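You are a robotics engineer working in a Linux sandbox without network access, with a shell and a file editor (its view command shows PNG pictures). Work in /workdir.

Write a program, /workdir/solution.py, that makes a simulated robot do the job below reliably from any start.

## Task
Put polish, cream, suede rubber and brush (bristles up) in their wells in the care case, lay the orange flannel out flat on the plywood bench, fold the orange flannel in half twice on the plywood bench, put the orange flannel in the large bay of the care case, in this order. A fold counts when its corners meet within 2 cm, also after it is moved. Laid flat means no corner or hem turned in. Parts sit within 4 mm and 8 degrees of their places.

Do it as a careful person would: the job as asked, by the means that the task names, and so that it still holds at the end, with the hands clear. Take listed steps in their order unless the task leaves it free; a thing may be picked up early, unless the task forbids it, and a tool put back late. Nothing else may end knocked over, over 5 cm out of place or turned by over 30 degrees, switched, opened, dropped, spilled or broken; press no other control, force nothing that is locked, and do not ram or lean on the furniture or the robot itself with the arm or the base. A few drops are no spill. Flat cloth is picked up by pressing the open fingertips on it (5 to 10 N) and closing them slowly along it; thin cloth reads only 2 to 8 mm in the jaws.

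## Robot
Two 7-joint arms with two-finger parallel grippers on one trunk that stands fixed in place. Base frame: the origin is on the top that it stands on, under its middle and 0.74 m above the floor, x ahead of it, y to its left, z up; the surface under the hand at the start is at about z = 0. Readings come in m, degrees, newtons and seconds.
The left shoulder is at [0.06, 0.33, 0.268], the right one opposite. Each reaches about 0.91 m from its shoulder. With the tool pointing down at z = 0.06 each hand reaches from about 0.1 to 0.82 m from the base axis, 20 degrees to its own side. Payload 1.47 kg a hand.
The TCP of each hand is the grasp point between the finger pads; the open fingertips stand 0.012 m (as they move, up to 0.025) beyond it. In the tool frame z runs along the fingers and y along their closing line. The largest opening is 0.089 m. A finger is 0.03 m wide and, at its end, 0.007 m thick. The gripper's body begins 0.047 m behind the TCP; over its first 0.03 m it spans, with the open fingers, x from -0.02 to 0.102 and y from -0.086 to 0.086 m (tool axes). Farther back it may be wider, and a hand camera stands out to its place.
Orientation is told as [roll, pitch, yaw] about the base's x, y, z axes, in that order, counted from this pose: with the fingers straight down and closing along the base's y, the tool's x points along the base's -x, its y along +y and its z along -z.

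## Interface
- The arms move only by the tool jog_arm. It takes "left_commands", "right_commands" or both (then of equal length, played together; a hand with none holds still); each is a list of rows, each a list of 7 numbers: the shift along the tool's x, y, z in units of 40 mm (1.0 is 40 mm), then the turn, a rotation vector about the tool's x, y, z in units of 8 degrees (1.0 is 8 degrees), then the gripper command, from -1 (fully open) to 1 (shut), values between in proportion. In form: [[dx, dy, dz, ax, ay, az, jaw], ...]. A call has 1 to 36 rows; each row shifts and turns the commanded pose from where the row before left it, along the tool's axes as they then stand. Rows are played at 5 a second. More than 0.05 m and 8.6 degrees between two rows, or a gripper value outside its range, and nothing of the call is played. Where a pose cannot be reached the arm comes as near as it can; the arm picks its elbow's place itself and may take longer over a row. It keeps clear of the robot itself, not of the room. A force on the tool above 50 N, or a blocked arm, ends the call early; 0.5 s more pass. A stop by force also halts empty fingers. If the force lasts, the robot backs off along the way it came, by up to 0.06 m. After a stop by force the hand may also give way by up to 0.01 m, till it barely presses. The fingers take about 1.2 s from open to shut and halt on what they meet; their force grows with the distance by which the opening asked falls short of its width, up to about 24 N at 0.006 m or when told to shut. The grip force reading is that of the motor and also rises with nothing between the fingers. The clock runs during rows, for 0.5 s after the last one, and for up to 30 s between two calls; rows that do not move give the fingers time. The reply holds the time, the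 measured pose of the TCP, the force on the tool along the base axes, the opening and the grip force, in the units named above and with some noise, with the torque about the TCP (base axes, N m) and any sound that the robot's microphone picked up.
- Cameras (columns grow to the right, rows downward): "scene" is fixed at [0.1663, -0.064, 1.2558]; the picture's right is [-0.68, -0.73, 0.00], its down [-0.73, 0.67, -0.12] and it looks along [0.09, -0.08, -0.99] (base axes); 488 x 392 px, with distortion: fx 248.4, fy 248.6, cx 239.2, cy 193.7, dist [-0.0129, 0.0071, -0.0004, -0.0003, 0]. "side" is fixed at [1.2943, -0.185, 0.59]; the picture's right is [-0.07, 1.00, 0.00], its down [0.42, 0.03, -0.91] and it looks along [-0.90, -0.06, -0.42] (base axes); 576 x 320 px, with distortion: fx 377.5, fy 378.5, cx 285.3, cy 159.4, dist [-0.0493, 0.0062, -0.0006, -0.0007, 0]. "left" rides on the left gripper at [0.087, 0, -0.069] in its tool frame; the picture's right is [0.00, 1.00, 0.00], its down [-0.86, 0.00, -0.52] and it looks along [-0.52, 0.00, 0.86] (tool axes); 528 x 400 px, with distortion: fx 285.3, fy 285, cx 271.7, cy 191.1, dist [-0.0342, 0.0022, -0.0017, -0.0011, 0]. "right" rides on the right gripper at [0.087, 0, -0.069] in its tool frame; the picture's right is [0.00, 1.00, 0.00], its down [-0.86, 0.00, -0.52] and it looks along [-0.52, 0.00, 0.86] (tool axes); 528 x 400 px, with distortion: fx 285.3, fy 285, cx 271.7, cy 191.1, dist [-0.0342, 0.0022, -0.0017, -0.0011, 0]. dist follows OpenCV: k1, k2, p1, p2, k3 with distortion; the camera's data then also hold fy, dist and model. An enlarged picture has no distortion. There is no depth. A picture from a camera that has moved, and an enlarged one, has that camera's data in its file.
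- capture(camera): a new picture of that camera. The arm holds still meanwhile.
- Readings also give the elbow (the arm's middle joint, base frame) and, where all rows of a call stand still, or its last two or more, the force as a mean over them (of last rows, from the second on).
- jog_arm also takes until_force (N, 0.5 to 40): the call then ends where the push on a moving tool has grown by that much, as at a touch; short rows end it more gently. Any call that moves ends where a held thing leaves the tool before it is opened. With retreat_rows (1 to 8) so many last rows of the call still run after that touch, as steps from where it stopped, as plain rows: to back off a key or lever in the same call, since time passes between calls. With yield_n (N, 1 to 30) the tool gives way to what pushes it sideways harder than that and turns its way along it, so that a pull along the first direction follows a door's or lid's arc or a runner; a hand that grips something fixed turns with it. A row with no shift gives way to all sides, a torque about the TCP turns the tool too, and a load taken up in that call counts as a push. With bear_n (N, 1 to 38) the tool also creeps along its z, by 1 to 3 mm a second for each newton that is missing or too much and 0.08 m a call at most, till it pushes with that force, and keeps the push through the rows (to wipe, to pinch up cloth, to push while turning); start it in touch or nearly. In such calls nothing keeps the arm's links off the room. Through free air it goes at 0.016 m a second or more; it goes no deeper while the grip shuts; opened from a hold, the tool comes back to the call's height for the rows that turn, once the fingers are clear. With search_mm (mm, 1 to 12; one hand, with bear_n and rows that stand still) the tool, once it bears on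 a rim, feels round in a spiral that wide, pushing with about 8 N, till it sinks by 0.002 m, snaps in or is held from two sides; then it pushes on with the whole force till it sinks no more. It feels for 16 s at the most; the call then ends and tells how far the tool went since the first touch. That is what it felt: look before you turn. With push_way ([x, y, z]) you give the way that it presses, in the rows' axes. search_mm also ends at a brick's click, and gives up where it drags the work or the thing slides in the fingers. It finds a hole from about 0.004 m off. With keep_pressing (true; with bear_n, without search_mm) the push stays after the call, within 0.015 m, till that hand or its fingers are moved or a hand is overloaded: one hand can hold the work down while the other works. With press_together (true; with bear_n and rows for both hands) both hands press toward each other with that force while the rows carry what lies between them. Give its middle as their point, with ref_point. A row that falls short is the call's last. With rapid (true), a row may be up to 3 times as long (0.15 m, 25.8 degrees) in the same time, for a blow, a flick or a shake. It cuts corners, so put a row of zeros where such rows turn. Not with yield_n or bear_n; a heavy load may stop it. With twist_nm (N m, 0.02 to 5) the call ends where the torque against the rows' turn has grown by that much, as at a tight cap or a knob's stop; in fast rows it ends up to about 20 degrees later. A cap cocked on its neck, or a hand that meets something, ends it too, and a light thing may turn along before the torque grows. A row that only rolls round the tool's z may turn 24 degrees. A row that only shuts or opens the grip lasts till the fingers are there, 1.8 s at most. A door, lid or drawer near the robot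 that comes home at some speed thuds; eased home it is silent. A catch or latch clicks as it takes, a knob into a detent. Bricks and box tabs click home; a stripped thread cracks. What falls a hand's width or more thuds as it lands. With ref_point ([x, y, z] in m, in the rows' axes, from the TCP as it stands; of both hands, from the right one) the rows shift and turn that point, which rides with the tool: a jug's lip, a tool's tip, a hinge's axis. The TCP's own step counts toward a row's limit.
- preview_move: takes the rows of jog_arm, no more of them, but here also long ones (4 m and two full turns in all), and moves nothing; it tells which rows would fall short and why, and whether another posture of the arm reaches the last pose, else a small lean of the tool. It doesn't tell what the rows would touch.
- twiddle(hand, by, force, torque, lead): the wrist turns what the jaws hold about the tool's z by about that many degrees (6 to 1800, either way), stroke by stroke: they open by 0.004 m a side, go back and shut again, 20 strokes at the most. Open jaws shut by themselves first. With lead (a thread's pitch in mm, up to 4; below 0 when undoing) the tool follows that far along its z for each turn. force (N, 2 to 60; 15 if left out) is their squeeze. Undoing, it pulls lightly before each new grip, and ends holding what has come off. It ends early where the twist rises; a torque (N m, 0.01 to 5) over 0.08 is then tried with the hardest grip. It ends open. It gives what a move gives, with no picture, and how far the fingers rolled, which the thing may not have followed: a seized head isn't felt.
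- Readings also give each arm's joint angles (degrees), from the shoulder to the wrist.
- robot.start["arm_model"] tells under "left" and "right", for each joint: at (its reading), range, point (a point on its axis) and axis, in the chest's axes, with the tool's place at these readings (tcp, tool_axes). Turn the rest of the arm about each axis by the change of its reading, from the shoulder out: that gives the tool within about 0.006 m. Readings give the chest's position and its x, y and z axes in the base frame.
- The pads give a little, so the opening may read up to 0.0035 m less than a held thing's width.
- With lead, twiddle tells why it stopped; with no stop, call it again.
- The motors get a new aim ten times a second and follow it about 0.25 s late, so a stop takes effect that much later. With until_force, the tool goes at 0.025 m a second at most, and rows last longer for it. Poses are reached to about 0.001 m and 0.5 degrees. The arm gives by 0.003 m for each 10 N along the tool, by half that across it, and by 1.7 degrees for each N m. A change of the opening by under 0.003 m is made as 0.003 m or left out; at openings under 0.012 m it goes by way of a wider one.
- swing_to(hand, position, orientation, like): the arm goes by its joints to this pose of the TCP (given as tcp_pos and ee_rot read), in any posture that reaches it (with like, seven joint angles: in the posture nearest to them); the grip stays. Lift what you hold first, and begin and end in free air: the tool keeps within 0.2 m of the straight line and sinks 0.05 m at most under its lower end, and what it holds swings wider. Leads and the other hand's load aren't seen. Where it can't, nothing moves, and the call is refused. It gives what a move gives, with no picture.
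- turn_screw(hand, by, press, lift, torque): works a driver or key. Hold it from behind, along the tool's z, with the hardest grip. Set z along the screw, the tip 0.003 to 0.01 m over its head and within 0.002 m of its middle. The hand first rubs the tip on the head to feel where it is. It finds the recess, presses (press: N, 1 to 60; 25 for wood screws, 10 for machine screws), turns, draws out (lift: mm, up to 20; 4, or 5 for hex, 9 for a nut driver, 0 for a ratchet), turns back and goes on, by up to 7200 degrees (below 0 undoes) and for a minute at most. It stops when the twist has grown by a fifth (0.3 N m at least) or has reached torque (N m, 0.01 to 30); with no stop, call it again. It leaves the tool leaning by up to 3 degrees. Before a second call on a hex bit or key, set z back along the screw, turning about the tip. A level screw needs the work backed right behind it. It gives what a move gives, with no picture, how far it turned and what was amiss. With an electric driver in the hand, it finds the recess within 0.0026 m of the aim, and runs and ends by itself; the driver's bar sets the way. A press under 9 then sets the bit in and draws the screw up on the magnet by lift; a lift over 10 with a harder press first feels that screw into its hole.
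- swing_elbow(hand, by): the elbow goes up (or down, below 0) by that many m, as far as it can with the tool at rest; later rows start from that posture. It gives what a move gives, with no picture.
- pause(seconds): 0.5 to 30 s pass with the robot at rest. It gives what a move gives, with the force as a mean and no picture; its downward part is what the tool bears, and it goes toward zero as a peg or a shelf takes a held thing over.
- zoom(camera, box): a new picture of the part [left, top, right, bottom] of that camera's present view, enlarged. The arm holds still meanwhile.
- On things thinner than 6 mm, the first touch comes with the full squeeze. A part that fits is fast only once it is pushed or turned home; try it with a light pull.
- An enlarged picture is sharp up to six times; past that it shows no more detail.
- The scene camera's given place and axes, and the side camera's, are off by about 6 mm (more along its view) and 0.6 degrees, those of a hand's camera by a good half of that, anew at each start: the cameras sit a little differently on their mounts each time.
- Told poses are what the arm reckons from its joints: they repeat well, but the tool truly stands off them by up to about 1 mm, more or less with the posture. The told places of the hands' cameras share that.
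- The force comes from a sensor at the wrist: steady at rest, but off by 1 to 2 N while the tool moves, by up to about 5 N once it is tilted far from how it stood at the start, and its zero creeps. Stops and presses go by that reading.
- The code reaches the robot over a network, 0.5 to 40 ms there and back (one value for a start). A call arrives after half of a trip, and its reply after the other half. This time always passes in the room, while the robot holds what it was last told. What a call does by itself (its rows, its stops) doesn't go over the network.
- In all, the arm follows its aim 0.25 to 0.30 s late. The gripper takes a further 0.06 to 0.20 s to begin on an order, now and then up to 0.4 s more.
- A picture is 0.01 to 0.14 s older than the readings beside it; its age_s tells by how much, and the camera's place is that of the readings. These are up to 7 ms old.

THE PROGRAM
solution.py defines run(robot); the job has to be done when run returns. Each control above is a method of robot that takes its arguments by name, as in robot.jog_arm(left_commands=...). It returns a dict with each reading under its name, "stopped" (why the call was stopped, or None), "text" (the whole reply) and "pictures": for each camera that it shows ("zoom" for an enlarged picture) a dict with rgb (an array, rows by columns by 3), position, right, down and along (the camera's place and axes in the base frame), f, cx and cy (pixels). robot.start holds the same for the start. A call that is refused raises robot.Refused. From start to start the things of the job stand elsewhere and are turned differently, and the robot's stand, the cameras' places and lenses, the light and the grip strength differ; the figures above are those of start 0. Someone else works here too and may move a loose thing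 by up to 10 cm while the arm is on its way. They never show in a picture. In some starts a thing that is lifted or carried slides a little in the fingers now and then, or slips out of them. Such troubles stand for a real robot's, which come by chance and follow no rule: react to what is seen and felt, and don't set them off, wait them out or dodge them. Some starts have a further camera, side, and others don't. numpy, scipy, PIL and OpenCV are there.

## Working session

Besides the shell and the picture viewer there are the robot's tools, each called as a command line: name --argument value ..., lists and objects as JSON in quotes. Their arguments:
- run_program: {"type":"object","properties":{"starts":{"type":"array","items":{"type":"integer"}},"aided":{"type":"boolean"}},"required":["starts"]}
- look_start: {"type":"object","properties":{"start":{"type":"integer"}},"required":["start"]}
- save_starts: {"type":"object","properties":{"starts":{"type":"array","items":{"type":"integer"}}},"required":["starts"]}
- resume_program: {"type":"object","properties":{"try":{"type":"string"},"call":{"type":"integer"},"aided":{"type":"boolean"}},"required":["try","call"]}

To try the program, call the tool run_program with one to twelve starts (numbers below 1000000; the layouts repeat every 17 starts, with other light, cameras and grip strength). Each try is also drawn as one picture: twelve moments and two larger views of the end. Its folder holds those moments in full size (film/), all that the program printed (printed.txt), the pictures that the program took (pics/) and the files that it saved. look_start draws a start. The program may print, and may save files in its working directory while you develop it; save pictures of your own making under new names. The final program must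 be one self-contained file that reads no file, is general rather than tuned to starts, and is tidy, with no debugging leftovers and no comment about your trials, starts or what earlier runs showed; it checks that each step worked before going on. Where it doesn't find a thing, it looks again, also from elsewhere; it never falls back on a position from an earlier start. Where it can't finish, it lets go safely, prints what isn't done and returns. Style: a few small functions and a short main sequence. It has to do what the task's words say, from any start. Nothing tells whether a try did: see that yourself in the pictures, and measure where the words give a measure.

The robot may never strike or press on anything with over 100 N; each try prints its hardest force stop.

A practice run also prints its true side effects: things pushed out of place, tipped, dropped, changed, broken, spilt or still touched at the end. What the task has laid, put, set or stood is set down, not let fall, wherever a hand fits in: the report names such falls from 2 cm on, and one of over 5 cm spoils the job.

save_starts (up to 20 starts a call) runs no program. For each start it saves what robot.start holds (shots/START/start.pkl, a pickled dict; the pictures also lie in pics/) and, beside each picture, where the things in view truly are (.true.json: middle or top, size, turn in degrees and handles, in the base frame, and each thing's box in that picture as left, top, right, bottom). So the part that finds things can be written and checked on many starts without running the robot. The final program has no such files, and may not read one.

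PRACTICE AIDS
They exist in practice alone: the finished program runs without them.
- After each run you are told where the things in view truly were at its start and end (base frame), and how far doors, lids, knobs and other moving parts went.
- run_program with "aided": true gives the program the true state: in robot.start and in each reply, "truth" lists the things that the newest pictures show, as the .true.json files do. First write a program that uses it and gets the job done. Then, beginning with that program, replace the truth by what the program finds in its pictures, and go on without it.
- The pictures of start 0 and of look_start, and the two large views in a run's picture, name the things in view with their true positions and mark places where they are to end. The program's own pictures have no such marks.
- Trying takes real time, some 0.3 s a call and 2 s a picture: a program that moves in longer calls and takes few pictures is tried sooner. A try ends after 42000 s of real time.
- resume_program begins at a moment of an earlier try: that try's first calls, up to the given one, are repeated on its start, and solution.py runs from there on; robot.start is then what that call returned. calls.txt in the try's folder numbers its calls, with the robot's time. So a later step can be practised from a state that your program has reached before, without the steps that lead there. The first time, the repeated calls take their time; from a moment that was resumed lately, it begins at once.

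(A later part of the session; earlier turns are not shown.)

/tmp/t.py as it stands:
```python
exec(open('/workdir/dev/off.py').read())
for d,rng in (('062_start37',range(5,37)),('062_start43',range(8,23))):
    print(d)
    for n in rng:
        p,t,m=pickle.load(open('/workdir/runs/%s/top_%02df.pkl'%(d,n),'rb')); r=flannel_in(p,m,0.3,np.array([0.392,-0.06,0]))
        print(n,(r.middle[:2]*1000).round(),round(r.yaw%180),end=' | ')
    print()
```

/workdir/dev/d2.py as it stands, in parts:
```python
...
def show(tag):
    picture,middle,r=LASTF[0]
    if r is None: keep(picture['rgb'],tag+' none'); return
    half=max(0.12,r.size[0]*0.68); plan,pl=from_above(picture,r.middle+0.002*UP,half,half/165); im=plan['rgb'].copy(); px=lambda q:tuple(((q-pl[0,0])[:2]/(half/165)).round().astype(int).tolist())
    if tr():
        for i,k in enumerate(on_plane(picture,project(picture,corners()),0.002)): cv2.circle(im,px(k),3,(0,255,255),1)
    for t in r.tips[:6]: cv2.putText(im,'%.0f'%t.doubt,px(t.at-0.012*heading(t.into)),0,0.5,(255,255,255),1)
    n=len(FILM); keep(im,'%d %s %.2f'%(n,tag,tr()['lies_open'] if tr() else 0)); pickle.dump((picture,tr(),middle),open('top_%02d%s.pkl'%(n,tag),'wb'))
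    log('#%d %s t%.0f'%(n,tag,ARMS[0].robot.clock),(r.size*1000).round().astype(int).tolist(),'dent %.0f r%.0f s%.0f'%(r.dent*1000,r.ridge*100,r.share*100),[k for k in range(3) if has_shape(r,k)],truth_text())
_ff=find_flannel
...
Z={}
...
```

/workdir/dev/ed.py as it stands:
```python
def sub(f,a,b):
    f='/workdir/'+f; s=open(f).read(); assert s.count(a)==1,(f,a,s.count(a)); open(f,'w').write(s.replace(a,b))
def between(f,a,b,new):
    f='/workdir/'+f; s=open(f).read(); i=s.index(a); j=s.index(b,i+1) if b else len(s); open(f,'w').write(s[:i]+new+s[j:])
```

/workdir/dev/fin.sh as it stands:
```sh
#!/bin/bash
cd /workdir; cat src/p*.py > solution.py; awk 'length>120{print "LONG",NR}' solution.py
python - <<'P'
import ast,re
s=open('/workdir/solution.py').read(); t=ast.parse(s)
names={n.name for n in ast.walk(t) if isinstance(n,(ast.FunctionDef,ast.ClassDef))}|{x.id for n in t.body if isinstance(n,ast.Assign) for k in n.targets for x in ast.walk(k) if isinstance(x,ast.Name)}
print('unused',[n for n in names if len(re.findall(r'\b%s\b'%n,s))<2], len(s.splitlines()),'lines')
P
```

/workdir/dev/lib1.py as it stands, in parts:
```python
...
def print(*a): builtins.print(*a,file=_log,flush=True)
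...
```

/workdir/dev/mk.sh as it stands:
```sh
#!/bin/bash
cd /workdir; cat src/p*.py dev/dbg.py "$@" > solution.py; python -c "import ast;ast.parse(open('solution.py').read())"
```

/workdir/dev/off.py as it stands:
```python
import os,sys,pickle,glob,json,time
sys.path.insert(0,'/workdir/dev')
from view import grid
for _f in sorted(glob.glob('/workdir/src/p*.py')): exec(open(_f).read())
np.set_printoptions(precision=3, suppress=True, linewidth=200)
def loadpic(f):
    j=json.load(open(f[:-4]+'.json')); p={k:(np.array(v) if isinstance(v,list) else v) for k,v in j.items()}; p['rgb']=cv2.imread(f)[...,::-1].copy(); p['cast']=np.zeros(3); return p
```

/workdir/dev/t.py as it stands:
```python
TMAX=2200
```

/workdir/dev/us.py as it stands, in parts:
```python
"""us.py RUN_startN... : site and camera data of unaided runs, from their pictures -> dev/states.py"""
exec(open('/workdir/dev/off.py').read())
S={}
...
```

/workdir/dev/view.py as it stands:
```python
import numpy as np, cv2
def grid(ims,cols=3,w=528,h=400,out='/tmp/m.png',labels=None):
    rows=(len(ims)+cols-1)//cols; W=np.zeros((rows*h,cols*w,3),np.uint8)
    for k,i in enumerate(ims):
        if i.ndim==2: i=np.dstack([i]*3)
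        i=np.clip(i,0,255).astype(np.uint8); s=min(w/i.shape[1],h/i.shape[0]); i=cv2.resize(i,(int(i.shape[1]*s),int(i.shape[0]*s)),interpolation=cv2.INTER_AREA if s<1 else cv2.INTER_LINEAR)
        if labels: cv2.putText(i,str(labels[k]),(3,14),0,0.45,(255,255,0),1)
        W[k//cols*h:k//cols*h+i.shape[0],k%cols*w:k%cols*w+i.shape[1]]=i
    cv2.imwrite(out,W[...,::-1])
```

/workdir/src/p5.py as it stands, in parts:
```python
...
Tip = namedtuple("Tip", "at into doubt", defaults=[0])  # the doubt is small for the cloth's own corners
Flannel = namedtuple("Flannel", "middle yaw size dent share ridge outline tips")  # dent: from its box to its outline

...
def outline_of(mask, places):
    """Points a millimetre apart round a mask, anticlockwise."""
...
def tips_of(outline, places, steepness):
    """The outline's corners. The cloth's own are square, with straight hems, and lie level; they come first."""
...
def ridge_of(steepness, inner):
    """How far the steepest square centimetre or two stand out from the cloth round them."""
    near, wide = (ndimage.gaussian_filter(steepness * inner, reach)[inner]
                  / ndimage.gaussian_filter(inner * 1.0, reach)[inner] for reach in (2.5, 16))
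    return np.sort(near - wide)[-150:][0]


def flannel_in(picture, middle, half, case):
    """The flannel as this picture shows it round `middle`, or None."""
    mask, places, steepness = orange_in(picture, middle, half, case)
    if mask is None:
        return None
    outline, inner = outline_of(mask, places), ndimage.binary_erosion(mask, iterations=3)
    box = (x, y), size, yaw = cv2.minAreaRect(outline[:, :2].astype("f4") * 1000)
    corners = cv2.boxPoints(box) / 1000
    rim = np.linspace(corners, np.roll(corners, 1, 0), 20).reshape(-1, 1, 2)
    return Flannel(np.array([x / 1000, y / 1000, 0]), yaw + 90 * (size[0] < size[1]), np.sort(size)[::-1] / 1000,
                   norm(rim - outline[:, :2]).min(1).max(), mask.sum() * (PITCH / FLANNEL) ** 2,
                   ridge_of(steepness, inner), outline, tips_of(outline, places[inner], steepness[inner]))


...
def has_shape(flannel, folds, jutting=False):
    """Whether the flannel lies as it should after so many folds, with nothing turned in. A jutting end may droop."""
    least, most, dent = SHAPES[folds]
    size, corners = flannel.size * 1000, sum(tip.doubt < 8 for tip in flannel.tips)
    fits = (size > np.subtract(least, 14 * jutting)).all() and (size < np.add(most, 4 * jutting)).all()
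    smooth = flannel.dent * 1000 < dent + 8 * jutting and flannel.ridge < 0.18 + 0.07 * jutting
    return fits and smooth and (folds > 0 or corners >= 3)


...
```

View /workdir/runs/098_start123/film.png

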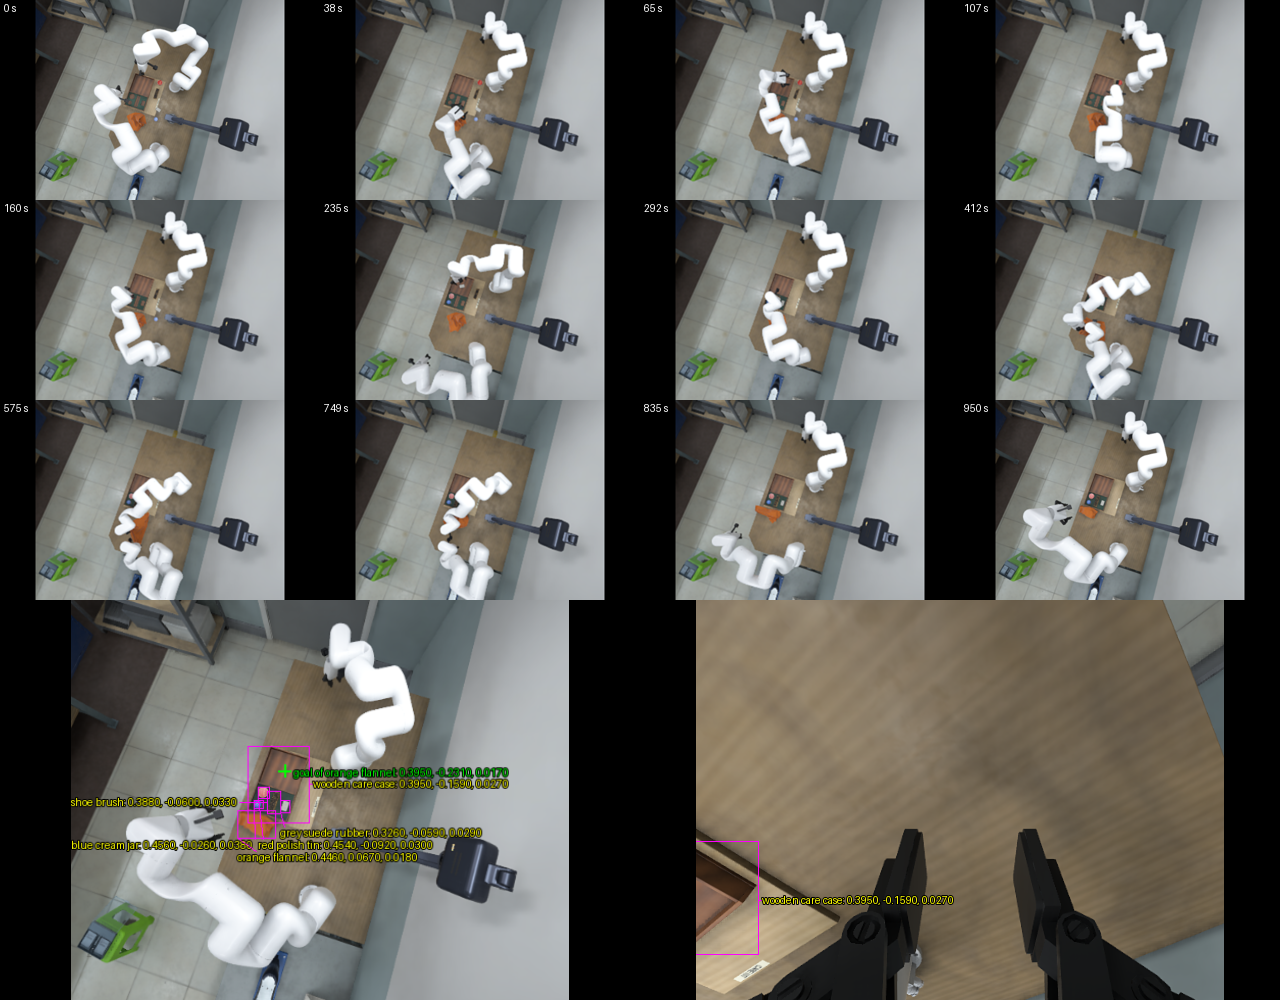

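```bash
cd /workdir && python dev/ridges.py 069 080 088 096 | head -22; python - <<'P'
exec(open('/workdir/dev/off.py').read())
R=pickle.load(open('/tmp/ridges.pkl','rb')); ims=[];L=[]
for looks in R:
    if not looks: continue
    f,bay,size,dent,ridge,m,st,rgb=looks[0]
    M=cv2.getRotationMatrix2D((130,130),45,2); M[:,2]+=50
    ims.append(cv2.warpAffine(rgb,M,(360,360))); L.append('%s %.2f'%(f[14:26].replace('_start','/'),ridge))
print(len(ims)); grid(ims,9,210,210,labels=L)
P
```

```text
/069_start36 
/069_start37 0.112 0.110 0.151 0.143 0.147
/069_start43 
/069_start48 0.074 0.079 0.200 0.206 0.201
/069_start50 0.090 0.077 0.091 0.102 B0.090
/069_start56 0.113 0.104 0.109 0.093 0.104 0.092 B0.086
/069_start59 0.060 0.063 0.087 0.090 0.113 0.115 B0.246
/069_start65 0.094 0.101 0.122 0.122 0.102 0.097 B0.029
/069_start66 0.072 0.075 0.101 0.108 0.103 0.112 B0.019
/069_start72 0.124 0.116 0.156 0.162 0.140 0.106 B0.105
/080_start33 
/080_start83 0.112 0.110 0.104 B0.067
/080_start85 0.054 0.053 0.052 B0.022
/080_start86 0.130 0.090 0.091 B0.036
/080_start87 0.077 0.071 0.073 B0.037
/080_start88 0.081 0.088 0.082 B0.038
/080_start89 0.080 0.073 0.077 B0.034
/080_start90 0.124 0.110 0.113 B0.038
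/080_start92 0.060 0.054 0.054 B0.019
/080_start94 0.083 0.081 0.073 B0.042
/080_start97 0.092 0.066 0.070 B0.023
/080_start99 0.092 0.073 0.073 B0.035
41
```

View /tmp/m.png

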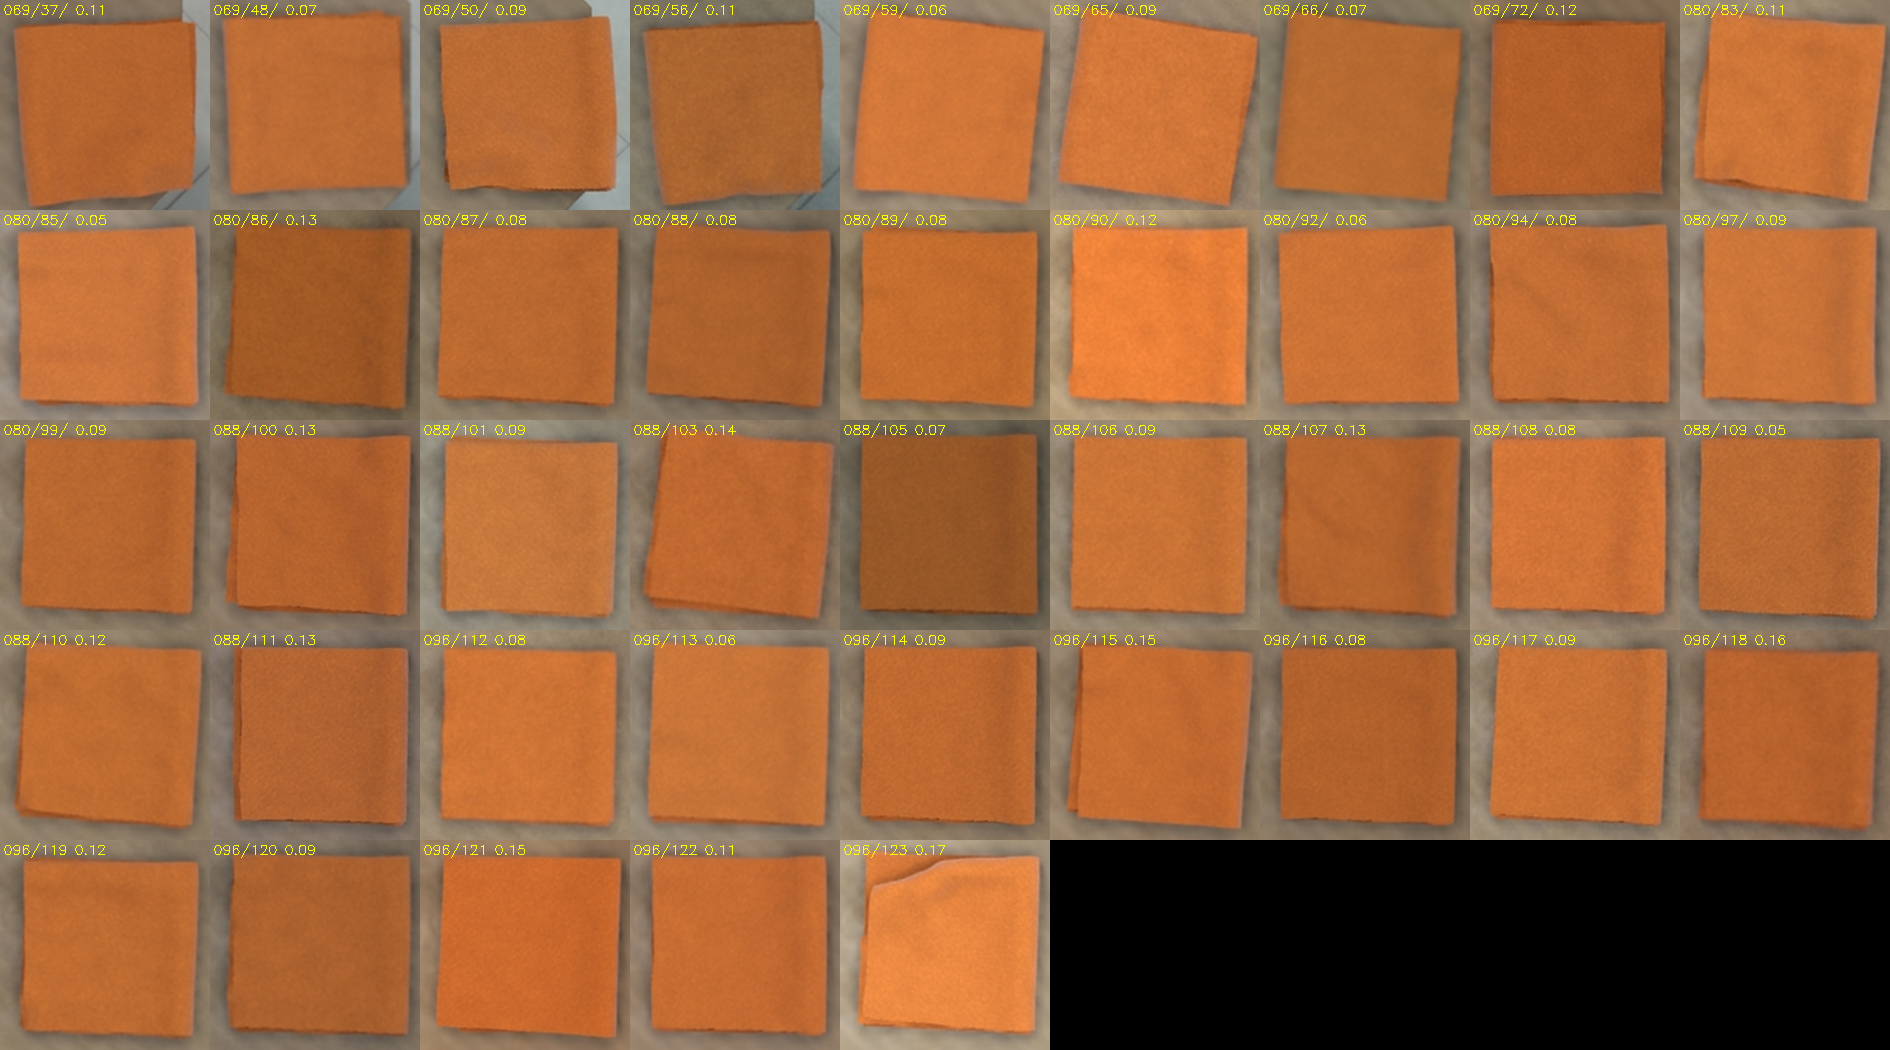

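```bash
cd /workdir && python - <<'P'
exec(open('/workdir/dev/off.py').read())
R=pickle.load(open('/tmp/ridges.pkl','rb'))
for it,n in ((8,150),(10,150),(12,150),(12,80),(14,80)):
    V=[]
    for looks in R:
        for k,(f,bay,size,dent,ridge,m,st,rgb) in enumerate(looks):
            if '069_' in f and k>0 and not bay: continue
            inner=ndimage.distance_transform_edt(m)>it
            near, wide = (ndimage.gaussian_filter(st * inner, reach)[inner] / ndimage.gaussian_filter(inner * 1.0, reach)[inner] for reach in (2.5, 16))
            V.append((round(float(np.sort(near-wide)[-n:][0]),3),f[14:26].replace('_start','/').strip('/')+('B' if bay else '#%d'%k)))
    print(it,n,sorted(V)[::-1][:10])
P
```

```text
8 150 [(0.238, '069/59B'), (0.147, '096/123#0'), (0.128, '096/123#2'), (0.116, '096/123#1'), (0.11, '069/72B'), (0.084, '069/50B'), (0.059, '088/101B'), (0.059, '069/50#0'), (0.057, '069/37#0'), (0.056, '069/56B')]
10 150 [(0.231, '069/59B'), (0.138, '096/123#0'), (0.117, '096/123#2'), (0.114, '096/123#1'), (0.106, '069/72B'), (0.085, '069/50B'), (0.059, '069/50#0'), (0.056, '088/101B'), (0.056, '069/37#0'), (0.053, '069/56B')]
12 150 [(0.223, '069/59B'), (0.131, '096/123#0'), (0.109, '096/123#2'), (0.102, '096/123#1'), (0.101, '069/72B'), (0.088, '069/50B'), (0.059, '069/50#0'), (0.054, '069/37#0'), (0.053, '088/101B'), (0.051, '069/56B')]
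12 80 [(0.242, '069/59B'), (0.154, '096/123#0'), (0.134, '096/123#2'), (0.126, '096/123#1'), (0.113, '069/72B'), (0.095, '069/50B'), (0.072, '069/37#0'), (0.064, '096/123B'), (0.064, '069/50#0'), (0.062, '088/101B')]
14 80 [(0.23, '069/59B'), (0.154, '096/123#0'), (0.122, '096/123#2'), (0.12, '096/123#1'), (0.106, '069/72B'), (0.104, '069/50B'), (0.066, '069/37#0'), (0.064, '069/50#0'), (0.063, '096/123B'), (0.06, '088/101B')]
```

```bash
cd /workdir && python - <<'P'
exec(open('/workdir/dev/ed.py').read())
sub('src/p5.py','Flannel = namedtuple("Flannel", "middle yaw size dent share ridge outline tips")  # dent: from its box to its outline','Flannel = namedtuple("Flannel", "middle yaw size dent share ridges outline tips")  # dent: from its box to its outline')
sub('src/p5.py','''    outline, inner = outline_of(mask, places), ndimage.binary_erosion(mask, iterations=3)
''','''    outline, depth = outline_of(mask, places), ndimage.distance_transform_edt(mask)
    inner, core = ndimage.binary_erosion(mask, iterations=3), depth > min(10, depth.max() / 2)
''')
sub('src/p5.py','''                   ridge_of(steepness, inner), outline, tips_of(outline, places[inner], steepness[inner]))''','''                   [ridge_of(steepness, part) for part in (inner, core)],
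                   outline, tips_of(outline, places[inner], steepness[inner]))''')
sub('src/p5.py','''    smooth = flannel.dent * 1000 < dent + 8 * jutting and flannel.ridge < 0.18 + 0.07 * jutting
    return fits and smooth and (folds > 0 or corners >= 3)''','''    smooth = flannel.dent * 1000 < dent + 8 * jutting and flannel.ridges[0] < 0.18 + 0.07 * jutting
    tucked = folds == 2 and not jutting and flannel.ridges[1] > 0.095  # an upper corner lies turned under
    return fits and smooth and not tucked and (folds > 0 or corners >= 3)''')
sub('dev/d2.py',"'dent %.0f r%.0f s%.0f'%(r.dent*1000,r.ridge*100,r.share*100)","'dent %.0f r%.0f/%.0f s%.0f'%(r.dent*1000,r.ridges[0]*100,r.ridges[1]*100,r.share*100)")
sub('dev/ridges.py',"fl.dent,fl.ridge,m","has_shape(fl,2),fl.ridges[1],m")
sub('dev/ridges.py',"'%s%.3f'%('B' if l[1] else '',l[4])","'%s%.3f%s'%('B' if l[1] else '',l[4],'' if l[3] else 'x')")
P
python dev/ridges.py 080 088 096 | paste - - ; python - <<'P'
C=[l.split() for l in open('/workdir/runs/096_start120/calls.txt') if l[0].isdigit()]
t=0;o=''
for c in C:
    d=float(c[1])-t; t=float(c[1]); n=int(c[0])
    if n<318: continue
    k=c[3][0]
    o+={'j':' %.1f'%d,'s':' S%.1f'%d,'p':' p' if c[3][1]=='r' else ' P','z':' Z[%d]\n'%n,'c':' C'}[k]
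print(o)
P
```

```text
/080_start33 	/080_start83 0.030 0.034 0.030 B0.022
/080_start85 0.017 0.021 0.024 B0.019	/080_start86 0.033 0.038 0.033 B0.012
/080_start87 0.013 0.013 0.017 B0.009	/080_start88 0.013 0.017 0.015 B0.013
/080_start89 0.015 0.014 0.014 B0.011	/080_start90 0.017 0.018 0.022 B0.017
/080_start92 0.014 0.010 0.010 B0.013	/080_start94 0.012 0.014 0.013 B0.014
/080_start97 0.031 0.023 0.020 B0.013	/080_start99 0.015 0.014 0.015 B0.010
088_start100 0.037 0.033 0.032 B0.030	088_start101 0.013 0.011 0.012 B0.056
088_start102 	088_start103 0.018 0.017 0.017 0.016 B0.029
088_start104 	088_start105 0.020 0.019 0.017 B0.013
088_start106 0.013 0.013 0.013 B0.012	088_start107 0.045 0.041 0.025 B0.047
088_start108 0.016 0.016 0.014 B0.011	088_start109 0.019 0.018 0.018 B0.012
088_start110 0.018 0.013 0.013 B0.033	088_start111 0.014 0.011 0.010 B0.031
096_start112 0.015 0.017 0.015 B0.013	096_start113 0.008 0.008 0.008 B0.011
096_start114 0.027 0.023 0.020 B0.020	096_start115 0.011 0.014 0.011 B0.013
096_start116 0.014 0.012 0.016 B0.015	096_start117 0.019 0.018 0.023 B0.020
096_start118 0.019 0.021 0.017 B0.015	096_start119 0.015 0.016 0.017 B0.012
096_start120 0.013 0.014 0.013 B0.009	096_start121 0.008 0.010 0.013 B0.023
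096_start122 0.014 0.011 0.013 B0.019	096_start123 0.138x 0.114x 0.117x B0.045
 p 1.3 Z[320]
 S1.9 Z[322]
 S2.0 p 0.9 Z[326]
 1.9 S1.8 Z[329]
 S2.7 S3.3 p 0.8 p C 1.6 2.0 1.8 2.9 C 1.9 2.0 1.1 1.2 1.0 S1.3 p 1.4 Z[349]
 S1.2 p 0.8 Z[353]
 0.8 S2.6 Z[356]
 S2.5 Z[358]
 S4.2 S3.2 p 0.7 p C 1.6 2.0 1.2 3.5 1.9 1.9 1.1 1.2 1.1 S2.7 S2.2 Z[376]
 S1.8 Z[378]
 S1.9 Z[380]
 S3.2 Z[382]
 S6.3 p 0.7 p C 1.6 2.0 1.8 2.3 C 1.9 2.0 1.1 1.2 1.3 S1.2 p 1.3 Z[401]
 S1.4 p 0.8 Z[405]
 1.0 S2.4 Z[408]
 S4.2 S3.0 p 1.3 C S2.2 Z[415]
 S2.6 Z[417]
 S9.5 S3.5 p 1.4 p 3.2 1.8 1.8 1.7 8.0 3.8 19.2 3.1 14.6 1.8 P 4.4 1.2 1.1 1.2 1.2 1.1 1.2 1.2 1.2 1.1 1.2 2.0 7.8 2.3 2.4 P 2.8 P 0.8 S3.1 S2.3 p 1.4 Z[457]
 S1.6 Z[459]
 S3.3 S3.6 p 1.3 p 3.2 1.8 1.7 8.8 1.8 P 4.4 1.2 1.1 1.2 1.2 7.8 2.3 2.4 2.8 1.0 S4.4 S2.4 p 1.3 Z[485]
 S1.7 Z[487]
 S5.7 S3.2 p 1.3 p 3.2 1.8 1.8 12.7 1.8 P 4.4 1.2 1.2 1.2 1.1 1.2 7.8 2.3 2.4 2.8 P 0.9 S5.1 S2.2 p 1.3 Z[515]
 S1.4 Z[517]
 S2.8 S2.8 p 1.3 p 3.2 1.8 1.8 12.7 1.8 P 4.4 1.2 7.4 P 2.1 2.8 1.7 S3.3 S1.5 p 1.3 Z[540]
 S3.2 S3.0 p 2.1 p 3.2 1.8 1.8 1.8 1.9 2.7 1.2 1.2 S3.2 S2.8 p 1.3 Z[558]
 S5.5 S2.9 p 1.3 p 3.2 1.8 1.7 8.4 1.8 P 2.8 6.8 1.0 1.3 2.6 1.4 1.0 S3.0 S1.9 p 1.3 Z[581]
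 S3.5 p 1.3 p 3.2 1.8 1.8 3.6 1.1 1.1 S2.5 p 1.3 Z[595]
 S2.2 p 1.3 p 2.0 1.6 3.1 7.8 1.0 1.4 2.5 1.4 1.0 S2.8 p 1.3 Z[612]
 S5.1 p 1.4 p 3.2 1.8 1.7 4.8 1.2 1.0 S1.8 p 1.3 Z[626]
 S3.4 p 1.3 p 3.3 1.7 1.8 1.6 1.1 1.1 S2.7 p 1.3 Z[640]
 S4.4 p 1.4 p 2.0 1.5 3.2 S3.2 p 1.3 Z[651]
 S3.5 5.8 P 7.8 3.1 10.6 1.2 2.6 1.0 S2.1 p 0.7 Z[664]
 S2.5 S3.6 Z[667]
 S3.9
```

```bash
cd /workdir && dev/fin.sh && cp -r src bak/src_099 && dev/mk.sh dev/d2.py dev/t.py
```

```text
unused ['__init__', 'run'] 1589 lines
```

run_program --starts '[120,209,210,211,212,213,214,215,216,217,218,219]' --aided true

```text
start 120: the program ran to its end; ended at 943 s after 545 calls; force stops 0; side effects: none; picture: runs/099_start120/film.png
truly, at the start (base frame, m): red polish tin middle [0.222, -0.365, 0.025], turned 90.0 degrees; blue cream jar middle [0.134, -0.107, 0.021], turned 119.0 degrees; shoe brush middle [0.153, -0.213, 0.026], turned 161.0 degrees; grey suede rubber middle [0.153, 0.005, 0.012], turned 36.0 degrees; orange flannel middle [0.257, 0.154, 0.018], its own corners [[0.348, 0.184, 0.013], [0.241, 0.222, 0.001], [0.165, 0.089, 0.001], [0.339, 0.09, 0.002]], 26% lying open; plywood bench top [0.152, -0.26, 0.0], turned 90.0 degrees; large bay of the care case top [0.392, -0.282, 0.017], turned 90.0 degrees; wooden care case middle [0.392, -0.21, 0.027], turned 90.0 degrees; care kit board middle [0.337, -0.21, 0.006], turned 90.0 degrees
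truly, at the end (base frame, m): red polish tin middle [0.453, -0.142, 0.03], turned 133.0 degrees; blue cream jar middle [0.452, -0.076, 0.038], turned 125.0 degrees; shoe brush middle [0.385, -0.11, 0.033], turned -90.0 degrees; grey suede rubber middle [0.323, -0.109, 0.029], turned 90.0 degrees; orange flannel middle [0.394, -0.28, 0.021], its own corners [[0.468, -0.215, 0.023], [0.464, -0.22, 0.025], [0.465, -0.21, 0.018], [0.466, -0.212, 0.019]], 27% lying open; plywood bench top [0.152, -0.26, 0.0], turned 90.0 degrees; large bay of the care case top [0.392, -0.283, 0.017], turned 90.0 degrees; near heel margin middle [0.166, 0.623, 0.186], turned to 77.1 degrees (shut 0.0, open 80.0); far heel margin middle [0.108, 0.623, 0.186], turned to 74.5 degrees (shut 0.0, open 80.0)
truly, parts that move: near heel margin turns from 0 (shut) to 80 (open) degrees: 77.1 at the start, 77.1 to 77.1 on the way, 77.1 at the end; far heel margin turns from 0 (shut) to 80 (open) degrees: 74.5 at the start, 74.5 to 74.5 on the way, 74.5 at the end

start 209: the program ran to its end; ended at 849 s after 487 calls; force stops 0; side effects: none; picture: runs/099_start209/film.png
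truly, at the start (base frame, m): red polish tin middle [0.222, -0.315, 0.025], turned 90.0 degrees; blue cream jar middle [0.188, -0.003, 0.033], turned -89.0 degrees; shoe brush middle [0.222, -0.195, 0.028], turned 90.0 degrees; grey suede rubber middle [0.152, -0.08, 0.02], turned -146.0 degrees; orange flannel middle [0.249, 0.14, 0.021], its own corners [[0.339, 0.163, 0.001], [0.253, 0.209, 0.002], [0.144, 0.153, 0.001], [0.285, 0.056, 0.004]], 27% lying open; plywood bench top [0.152, -0.21, 0.0], turned 90.0 degrees; large bay of the care case top [0.392, -0.232, 0.017], turned 90.0 degrees; wooden care case middle [0.392, -0.16, 0.027], turned 90.0 degrees; care kit board middle [0.337, -0.16, 0.006], turned 90.0 degrees
truly, at the end (base frame, m): red polish tin middle [0.453, -0.092, 0.03], turned 107.0 degrees; blue cream jar middle [0.452, -0.026, 0.038], turned -91.0 degrees; shoe brush middle [0.384, -0.061, 0.033], turned 90.0 degrees; grey suede rubber middle [0.321, -0.061, 0.029], turned -90.0 degrees; orange flannel middle [0.395, -0.231, 0.021], its own corners [[0.466, -0.164, 0.024], [0.469, -0.165, 0.018], [0.471, -0.167, 0.019], [0.466, -0.163, 0.022]], 27% lying open; plywood bench top [0.152, -0.21, 0.0], turned 90.0 degrees; large bay of the care case top [0.392, -0.233, 0.017], turned 90.0 degrees; near heel margin middle [0.166, 0.673, 0.186], turned to 77.1 degrees (shut 0.0, open 80.0); far heel margin middle [0.108, 0.673, 0.186], turned to 74.5 degrees (shut 0.0, open 80.0)
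truly, parts that move: near heel margin turns from 0 (shut) to 80 (open) degrees: 77.1 at the start, 77.1 to 77.1 on the way, 77.1 at the end; far heel margin turns from 0 (shut) to 80 (open) degrees: 74.5 at the start, 74.5 to 74.5 on the way, 74.5 at the end

start 210: the program ran to its end; ended at 759 s after 444 calls; force stops 0; side effects: none; picture: runs/099_start210/film.png
truly, at the start (base frame, m): red polish tin middle [0.222, -0.315, 0.025], turned 90.0 degrees; blue cream jar middle [0.138, 0.018, 0.021], turned 156.0 degrees; shoe brush middle [0.222, -0.195, 0.028], turned 90.0 degrees; grey suede rubber middle [0.138, -0.055, 0.016], turned -90.0 degrees; orange flannel middle [0.274, 0.186, 0.016], its own corners [[0.365, 0.192, 0.001], [0.273, 0.252, 0.002], [0.18, 0.205, 0.01], [0.352, 0.089, 0.003]], 30% lying open; plywood bench top [0.152, -0.21, 0.0], turned 90.0 degrees; large bay of the care case top [0.392, -0.232, 0.017], turned 90.0 degrees; wooden care case middle [0.392, -0.16, 0.027], turned 90.0 degrees; care kit board middle [0.337, -0.16, 0.006], turned 90.0 degrees
truly, at the end (base frame, m): red polish tin middle [0.453, -0.093, 0.03], turned 103.0 degrees; blue cream jar middle [0.451, -0.027, 0.038], turned 152.0 degrees; shoe brush middle [0.384, -0.061, 0.033], turned 90.0 degrees; grey suede rubber middle [0.322, -0.06, 0.029], turned -90.0 degrees; orange flannel middle [0.393, -0.228, 0.021], its own corners [[0.466, -0.157, 0.018], [0.462, -0.168, 0.027], [0.463, -0.157, 0.025], [0.466, -0.162, 0.021]], 27% lying open; plywood bench top [0.152, -0.21, 0.0], turned 90.0 degrees; large bay of the care case top [0.392, -0.233, 0.017], turned 90.0 degrees; far heel margin middle [0.108, 0.673,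 0.186], turned to 74.5 degrees (shut 0.0, open 80.0)
truly, parts that move: far heel margin turns from 0 (shut) to 80 (open) degrees: 74.5 at the start, 74.5 to 74.5 on the way, 74.5 at the end

start 211: the program ran to its end; ended at 1139 s after 622 calls; force stops 0; side effects: none; picture: runs/099_start211/film.png
truly, at the start (base frame, m): red polish tin middle [0.272, -0.365, 0.025], turned 90.0 degrees; blue cream jar middle [0.171, -0.126, 0.02], turned -86.0 degrees; shoe brush middle [0.272, -0.245, 0.028], turned 90.0 degrees; grey suede rubber middle [0.237, 0.026, 0.012], turned 2.0 degrees; orange flannel middle [0.413, 0.148, 0.016], its own corners [[0.505, 0.155, 0.012], [0.412, 0.21, 0.001], [0.284, 0.132, 0.005], [0.447, 0.062, 0.001]], 31% lying open; plywood bench top [0.202, -0.26, 0.0], turned 90.0 degrees; large bay of the care case top [0.442, -0.282, 0.017], turned 90.0 degrees; wooden care case middle [0.442, -0.21, 0.027], turned 90.0 degrees; care kit board middle [0.387, -0.21, 0.006], turned 90.0 degrees
truly, at the end (base frame, m): red polish tin middle [0.503, -0.142, 0.03], turned 110.0 degrees; blue cream jar middle [0.503, -0.077, 0.038], turned -76.0 degrees; shoe brush middle [0.435, -0.11, 0.033], turned 90.0 degrees; grey suede rubber middle [0.374, -0.11, 0.029], turned -90.0 degrees; orange flannel middle [0.45, -0.284, 0.021], its own corners [[0.516, -0.209, 0.018], [0.517, -0.21, 0.019], [0.517, -0.211, 0.021], [0.514, -0.216, 0.024]], 26% lying open; plywood bench top [0.202, -0.26, 0.0], turned 90.0 degrees; large bay of the care case top [0.443, -0.283, 0.017], turned 90.0 degrees; near heel margin middle [0.216, 0.623, 0.186], turned to 77.1 degrees (shut 0.0, open 80.0); near waist margin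 middle [0.22, 0.676, 0.186], turned to 75.9 degrees (shut 0.0, open 80.0); far heel margin middle [0.158, 0.623, 0.186], turned to 74.5 degrees (shut 0.0, open 80.0); near ball margin middle [0.226, 0.729, 0.187], turned to 77.9 degrees (shut 0.0, open 80.0); far waist margin middle [0.154, 0.676, 0.186], turned to 74.1 degrees (shut 0.0, open 80.0); far ball margin middle [0.15, 0.729, 0.186], turned to 76.6 degrees (shut 0.0, open 80.0)
truly, parts that move: near heel margin turns from 0 (shut) to 80 (open) degrees: 77.1 at the start, 77.1 to 77.1 on the way, 77.1 at the end; near waist margin turns from 0 (shut) to 80 (open) degrees: 75.9 at the start, 75.9 to 75.9 on the way, 75.9 at the end; far heel margin turns from 0 (shut) to 80 (open) degrees: 74.5 at the start, 74.5 to 74.5 on the way, 74.5 at the end; near ball margin turns from 0 (shut) to 80 (open) degrees: 77.9 at the start, 77.9 to 77.9 on the way, 77.9 at the end; far waist margin turns from 0 (shut) to 80 (open) degrees: 74.1 at the start, 74.1 to 74.1 on the way, 74.1 at the end; far ball margin turns from 0 (shut) to 80 (open) degrees: 76.6 at the start, 76.6 to 76.6 on the way, 76.6 at the end

start 212: the program ran to its end; ended at 845 s after 481 calls; force stops 0; side effects: none; picture: runs/099_start212/film.png
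truly, at the start (base frame, m): red polish tin middle [0.222, -0.315, 0.025], turned 90.0 degrees; blue cream jar middle [0.194, -0.041, 0.033], turned 144.0 degrees; shoe brush middle [0.222, -0.195, 0.028], turned 90.0 degrees; grey suede rubber middle [0.158, -0.124, 0.021], turned -170.0 degrees; orange flannel middle [0.305, 0.166, 0.017], its own corners [[0.391, 0.169, 0.007], [0.304, 0.236, 0.002], [0.202, 0.164, 0.006], [0.347, 0.075, 0.005]], 29% lying open; plywood bench top [0.152, -0.21, 0.0], turned 90.0 degrees; large bay of the care case top [0.392, -0.232, 0.017], turned 90.0 degrees; wooden care case middle [0.392, -0.16, 0.027], turned 90.0 degrees; care kit board middle [0.337, -0.16, 0.006], turned 90.0 degrees
truly, at the end (base frame, m): red polish tin middle [0.454, -0.092, 0.03], turned 103.0 degrees; blue cream jar middle [0.453, -0.027, 0.038], turned 140.0 degrees; shoe brush middle [0.384, -0.059, 0.033], turned 90.0 degrees; grey suede rubber middle [0.322, -0.061, 0.029], turned -90.0 degrees; orange flannel middle [0.394, -0.23, 0.021], its own corners [[0.464, -0.156, 0.021], [0.462, -0.167, 0.027], [0.462, -0.162, 0.025], [0.466, -0.16, 0.023]], 27% lying open; plywood bench top [0.152, -0.21, 0.0], turned 90.0 degrees; large bay of the care case top [0.392, -0.232, 0.017], turned 90.0 degrees

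start 213: the program ran to its end; ended at 896 s after 525 calls; force stops 0; side effects: none; picture: runs/099_start213/film.png
truly, at the start (base frame, m): red polish tin middle [0.222, -0.315, 0.025], turned 90.0 degrees; blue cream jar middle [0.204, 0.063, 0.021], turned -48.0 degrees; shoe brush middle [0.222, -0.195, 0.028], turned 90.0 degrees; grey suede rubber middle [0.292, 0.062, 0.012], turned -39.0 degrees; orange flannel middle [0.336, 0.217, 0.018], its own corners [[0.413, 0.255, 0.001], [0.307, 0.289, 0.002], [0.235, 0.183, 0.003], [0.436, 0.149, 0.004]], 30% lying open; plywood bench top [0.152, -0.21, 0.0], turned 90.0 degrees; large bay of the care case top [0.392, -0.232, 0.017], turned 90.0 degrees; wooden care case middle [0.392, -0.16, 0.027], turned 90.0 degrees; care kit board middle [0.337, -0.16, 0.006], turned 90.0 degrees
truly, at the end (base frame, m): red polish tin middle [0.452, -0.093, 0.03], turned -24.0 degrees; blue cream jar middle [0.453, -0.027, 0.038], turned -55.0 degrees; shoe brush middle [0.384, -0.061, 0.033], turned 90.0 degrees; grey suede rubber middle [0.322, -0.061, 0.029], turned -90.0 degrees; orange flannel middle [0.393, -0.232, 0.021], its own corners [[0.462, -0.161, 0.024], [0.462, -0.164, 0.018], [0.462, -0.162, 0.02], [0.465, -0.159, 0.022]], 27% lying open; plywood bench top [0.152, -0.21, 0.0], turned 90.0 degrees; large bay of the care case top [0.392, -0.232, 0.017], turned 90.0 degrees

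start 214: the program ran to its end; ended at 754 s after 451 calls; force stops 0; side effects: none; picture: runs/099_start214/film.png
truly, at the start (base frame, m): red polish tin middle [0.222, -0.315, 0.025], turned 90.0 degrees; blue cream jar middle [0.209, 0.079, 0.02], turned -178.0 degrees; shoe brush middle [0.222, -0.195, 0.028], turned 90.0 degrees; grey suede rubber middle [0.153, -0.123, 0.02], turned -165.0 degrees; orange flannel middle [0.304, 0.206, 0.018], its own corners [[0.373, 0.253, 0.001], [0.268, 0.269, 0.002], [0.21, 0.138, 0.001], [0.411, 0.174, 0.004]], 32% lying open; plywood bench top [0.152, -0.21, 0.0], turned 90.0 degrees; large bay of the care case top [0.392, -0.233, 0.017], turned 90.0 degrees; wooden care case middle [0.392, -0.16, 0.027], turned 90.0 degrees; care kit board middle [0.337, -0.16, 0.006], turned 90.0 degrees
truly, at the end (base frame, m): red polish tin middle [0.456, -0.093, 0.03], turned 110.0 degrees; blue cream jar middle [0.459, -0.027, 0.038], turned -148.0 degrees; shoe brush middle [0.389, -0.058, 0.033], turned 89.0 degrees; grey suede rubber middle [0.329, -0.057, 0.029], turned -92.0 degrees; orange flannel middle [0.395, -0.23, 0.021], its own corners [[0.463, -0.16, 0.022], [0.47, -0.164, 0.019], [0.469, -0.161, 0.018], [0.465, -0.167, 0.03]], 27% lying open; plywood bench top [0.152, -0.21, 0.0], turned 90.0 degrees; large bay of the care case top [0.392, -0.231, 0.017], turned 88.0 degrees

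start 215: the program ran to its end; ended at 684 s after 398 calls; force stops 0; side effects: none; picture: runs/099_start215/film.png
truly, at the start (base frame, m): red polish tin middle [0.222, -0.315, 0.025], turned 90.0 degrees; blue cream jar middle [0.13, -0.108, 0.021], turned -84.0 degrees; shoe brush middle [0.222, -0.195, 0.028], turned 90.0 degrees; grey suede rubber middle [0.125, -0.019, 0.012], turned 5.0 degrees; orange flannel middle [0.381, 0.199, 0.017], its own corners [[0.472, 0.214, 0.001], [0.364, 0.272, 0.002], [0.271, 0.184, 0.001], [0.473, 0.125, 0.003]], 32% lying open; plywood bench top [0.152, -0.21, 0.0], turned 90.0 degrees; large bay of the care case top [0.392, -0.232, 0.017], turned 90.0 degrees; wooden care case middle [0.392, -0.16, 0.027], turned 90.0 degrees; care kit board middle [0.337, -0.16, 0.006], turned 90.0 degrees
truly, at the end (base frame, m): red polish tin middle [0.453, -0.092, 0.03], turned 105.0 degrees; blue cream jar middle [0.452, -0.027, 0.038], turned -69.0 degrees; shoe brush middle [0.384, -0.06, 0.033], turned 90.0 degrees; grey suede rubber middle [0.321, -0.06, 0.029], turned 90.0 degrees; orange flannel middle [0.395, -0.23, 0.021], its own corners [[0.466, -0.163, 0.025], [0.465, -0.162, 0.022], [0.468, -0.163, 0.02], [0.468, -0.163, 0.018]], 27% lying open; plywood bench top [0.152, -0.21, 0.0], turned 90.0 degrees; large bay of the care case top [0.392, -0.233, 0.017], turned 90.0 degrees; far heel margin middle [0.108, 0.673, 0.186], turned to 74.5 degrees (shut 0.0, open 80.0)
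truly, parts that move: far heel margin turns from 0 (shut) to 80 (open) degrees: 74.5 at the start, 74.5 to 74.5 on the way, 74.5 at the end

start 216: the program ran to its end; ended at 817 s after 461 calls; force stops 0; side effects: none; picture: runs/099_start216/film.png
truly, at the start (base frame, m): red polish tin middle [0.222, -0.315, 0.025], turned 90.0 degrees; blue cream jar middle [0.147, -0.031, 0.026], turned 64.0 degrees; shoe brush middle [0.199, -0.164, 0.028], turned 166.0 degrees; grey suede rubber middle [0.141, 0.04, 0.012], turned 168.0 degrees; orange flannel middle [0.282, 0.147, 0.019], its own corners [[0.37, 0.157, 0.001], [0.267, 0.213, 0.002], [0.181, 0.149, 0.003], [0.359, 0.062, 0.004]], 29% lying open; large bay of the care case top [0.392, -0.232, 0.017], turned 90.0 degrees; wooden care case middle [0.392, -0.16, 0.027], turned 90.0 degrees; care kit board middle [0.337, -0.16, 0.006], turned 90.0 degrees
truly, at the end (base frame, m): red polish tin middle [0.451, -0.094, 0.03], turned 111.0 degrees; blue cream jar middle [0.455, -0.027, 0.038], turned 62.0 degrees; shoe brush middle [0.385, -0.06, 0.033], turned 87.0 degrees; grey suede rubber middle [0.322, -0.055, 0.029], turned 87.0 degrees; orange flannel middle [0.391, -0.232, 0.021], its own corners [[0.463, -0.164, 0.023], [0.467, -0.171, 0.018], [0.467, -0.17, 0.02], [0.466, -0.163, 0.022]], 26% lying open; plywood bench top [0.152, -0.21, 0.0], turned 90.0 degrees; large bay of the care case top [0.385, -0.231, 0.017], turned 87.0 degrees

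start 217: the program ran to its end; ended at 1030 s after 565 calls; force stops 0; side effects: none; picture: runs/099_start217/film.png
truly, at the start (base frame, m): red polish tin middle [0.222, -0.315, 0.025], turned 90.0 degrees; blue cream jar middle [0.169, 0.05, 0.021], turned 166.0 degrees; shoe brush middle [0.152, -0.149, 0.026], turned 6.0 degrees; grey suede rubber middle [0.183, -0.081, 0.024], turned -15.0 degrees; orange flannel middle [0.259, 0.144, 0.019], its own corners [[0.339, 0.167, 0.001], [0.255, 0.222, 0.002], [0.184, 0.15, 0.048], [0.342, 0.073, 0.005]], 24% lying open; plywood bench top [0.152, -0.21, 0.0], turned 90.0 degrees; large bay of the care case top [0.392, -0.232, 0.017], turned 90.0 degrees; care kit board middle [0.337, -0.16, 0.006], turned 90.0 degrees; wooden care case middle [0.392, -0.16, 0.027], turned 90.0 degrees
truly, at the end (base frame, m): red polish tin middle [0.454, -0.096, 0.03], turned 105.0 degrees; blue cream jar middle [0.455, -0.029, 0.038], turned 167.0 degrees; shoe brush middle [0.386, -0.062, 0.033], turned 89.0 degrees; grey suede rubber middle [0.324, -0.061, 0.029], turned -90.0 degrees; orange flannel middle [0.399, -0.232, 0.021], its own corners [[0.467, -0.161, 0.02], [0.467, -0.162, 0.022], [0.468, -0.164, 0.025], [0.47, -0.161, 0.018]], 26% lying open; plywood bench top [0.152, -0.21, 0.0], turned 90.0 degrees; large bay of the care case top [0.394, -0.235, 0.017], turned 90.0 degrees; far heel margin middle [0.108, 0.673, 0.186], turned to 74.5 degrees (shut 0.0, open 80.0)
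truly, parts that move: far heel margin turns from 0 (shut) to 80 (open) degrees: 74.5 at the start, 74.5 to 74.5 on the way, 74.5 at the end

start 218: the program ran to its end; ended at 1026 s after 595 calls; force stops 0; side effects: none; picture: runs/099_start218/film.png
truly, at the start (base frame, m): red polish tin middle [0.222, -0.315, 0.025], turned 90.0 degrees; blue cream jar middle [0.195, -0.019, 0.033], turned 33.0 degrees; shoe brush middle [0.218, -0.147, 0.028], turned -133.0 degrees; grey suede rubber middle [0.24, 0.075, 0.012], turned 168.0 degrees; orange flannel middle [0.263, 0.203, 0.019], its own corners [[0.348, 0.229, 0.006], [0.242, 0.277, 0.002], [0.155, 0.143, 0.001], [0.361, 0.15, 0.003]], 30% lying open; plywood bench top [0.152, -0.21, 0.0], turned 90.0 degrees; large bay of the care case top [0.392, -0.232, 0.017], turned 90.0 degrees; wooden care case middle [0.392, -0.16, 0.027], turned 90.0 degrees; care kit board middle [0.337, -0.16, 0.006], turned 90.0 degrees
truly, at the end (base frame, m): red polish tin middle [0.452, -0.093, 0.03], turned 65.0 degrees; blue cream jar middle [0.452, -0.028, 0.038], turned 40.0 degrees; shoe brush middle [0.384, -0.06, 0.033], turned -90.0 degrees; grey suede rubber middle [0.323, -0.061, 0.029], turned 90.0 degrees; orange flannel middle [0.394, -0.23, 0.021], its own corners [[0.462, -0.158, 0.018], [0.465, -0.16, 0.019], [0.461, -0.158, 0.021], [0.46, -0.164, 0.023]], 27% lying open; plywood bench top [0.152, -0.21, 0.0], turned 90.0 degrees; large bay of the care case top [0.392, -0.233, 0.017], turned 90.0 degrees

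start 219: the program ran to its end; ended at 915 s after 511 calls; force stops 0; side effects: none; picture: runs/099_start219/film.png
truly, at the start (base frame, m): red polish tin middle [0.222, -0.315, 0.025], turned 90.0 degrees; blue cream jar middle [0.176, 0.072, 0.021], turned 153.0 degrees; shoe brush middle [0.222, -0.195, 0.028], turned 90.0 degrees; grey suede rubber middle [0.158, -0.056, 0.021], turned -136.0 degrees; orange flannel middle [0.287, 0.219, 0.02], its own corners [[0.368, 0.234, 0.005], [0.283, 0.296, 0.002], [0.268, 0.214, 0.044], [0.347, 0.147, 0.004]], 22% lying open; plywood bench top [0.152, -0.21, 0.0], turned 90.0 degrees; large bay of the care case top [0.392, -0.232, 0.017], turned 90.0 degrees; wooden care case middle [0.392, -0.16, 0.027], turned 90.0 degrees; care kit board middle [0.337, -0.16, 0.006], turned 90.0 degrees
truly, at the end (base frame, m): red polish tin middle [0.454, -0.093, 0.03], turned 104.0 degrees; blue cream jar middle [0.454, -0.026, 0.038], turned 152.0 degrees; shoe brush middle [0.386, -0.06, 0.033], turned 90.0 degrees; grey suede rubber middle [0.322, -0.06, 0.029], turned -91.0 degrees; orange flannel middle [0.396, -0.229, 0.021], its own corners [[0.47, -0.161, 0.024], [0.469, -0.158, 0.02], [0.467, -0.167, 0.026], [0.468, -0.167, 0.024]], 27% lying open; plywood bench top [0.152, -0.21, 0.0], turned 90.0 degrees; large bay of the care case top [0.393, -0.233, 0.017], turned 90.0 degrees; near heel margin middle [0.166, 0.673, 0.186], turned to 77.1 degrees (shut 0.0, open 80.0); near waist margin middle [0.17, 0.726, 0.186], turned to 75.9 degrees (shut 0.0, open 80.0); far heel margin middle [0.108, 0.673, 0.186], turned to 74.5 degrees (shut 0.0, open 80.0); near ball margin middle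 [0.176, 0.779, 0.187], turned to 77.9 degrees (shut 0.0, open 80.0); far waist margin middle [0.104, 0.726, 0.186], turned to 74.1 degrees (shut 0.0, open 80.0); far ball margin middle [0.1, 0.779, 0.186], turned to 76.6 degrees (shut 0.0, open 80.0)
truly, parts that move: near heel margin turns from 0 (shut) to 80 (open) degrees: 77.1 at the start, 77.1 to 77.1 on the way, 77.1 at the end; near waist margin turns from 0 (shut) to 80 (open) degrees: 75.9 at the start, 75.9 to 75.9 on the way, 75.9 at the end; far heel margin turns from 0 (shut) to 80 (open) degrees: 74.5 at the start, 74.5 to 74.5 on the way, 74.5 at the end; near ball margin turns from 0 (shut) to 80 (open) degrees: 77.9 at the start, 77.9 to 77.9 on the way, 77.9 at the end; far waist margin turns from 0 (shut) to 80 (open) degrees: 74.1 at the start, 74.1 to 74.1 on the way, 74.1 at the end; far ball margin turns from 0 (shut) to 80 (open) degrees: 76.6 at the start, 76.6 to 76.6 on the way, 76.6 at the end
```

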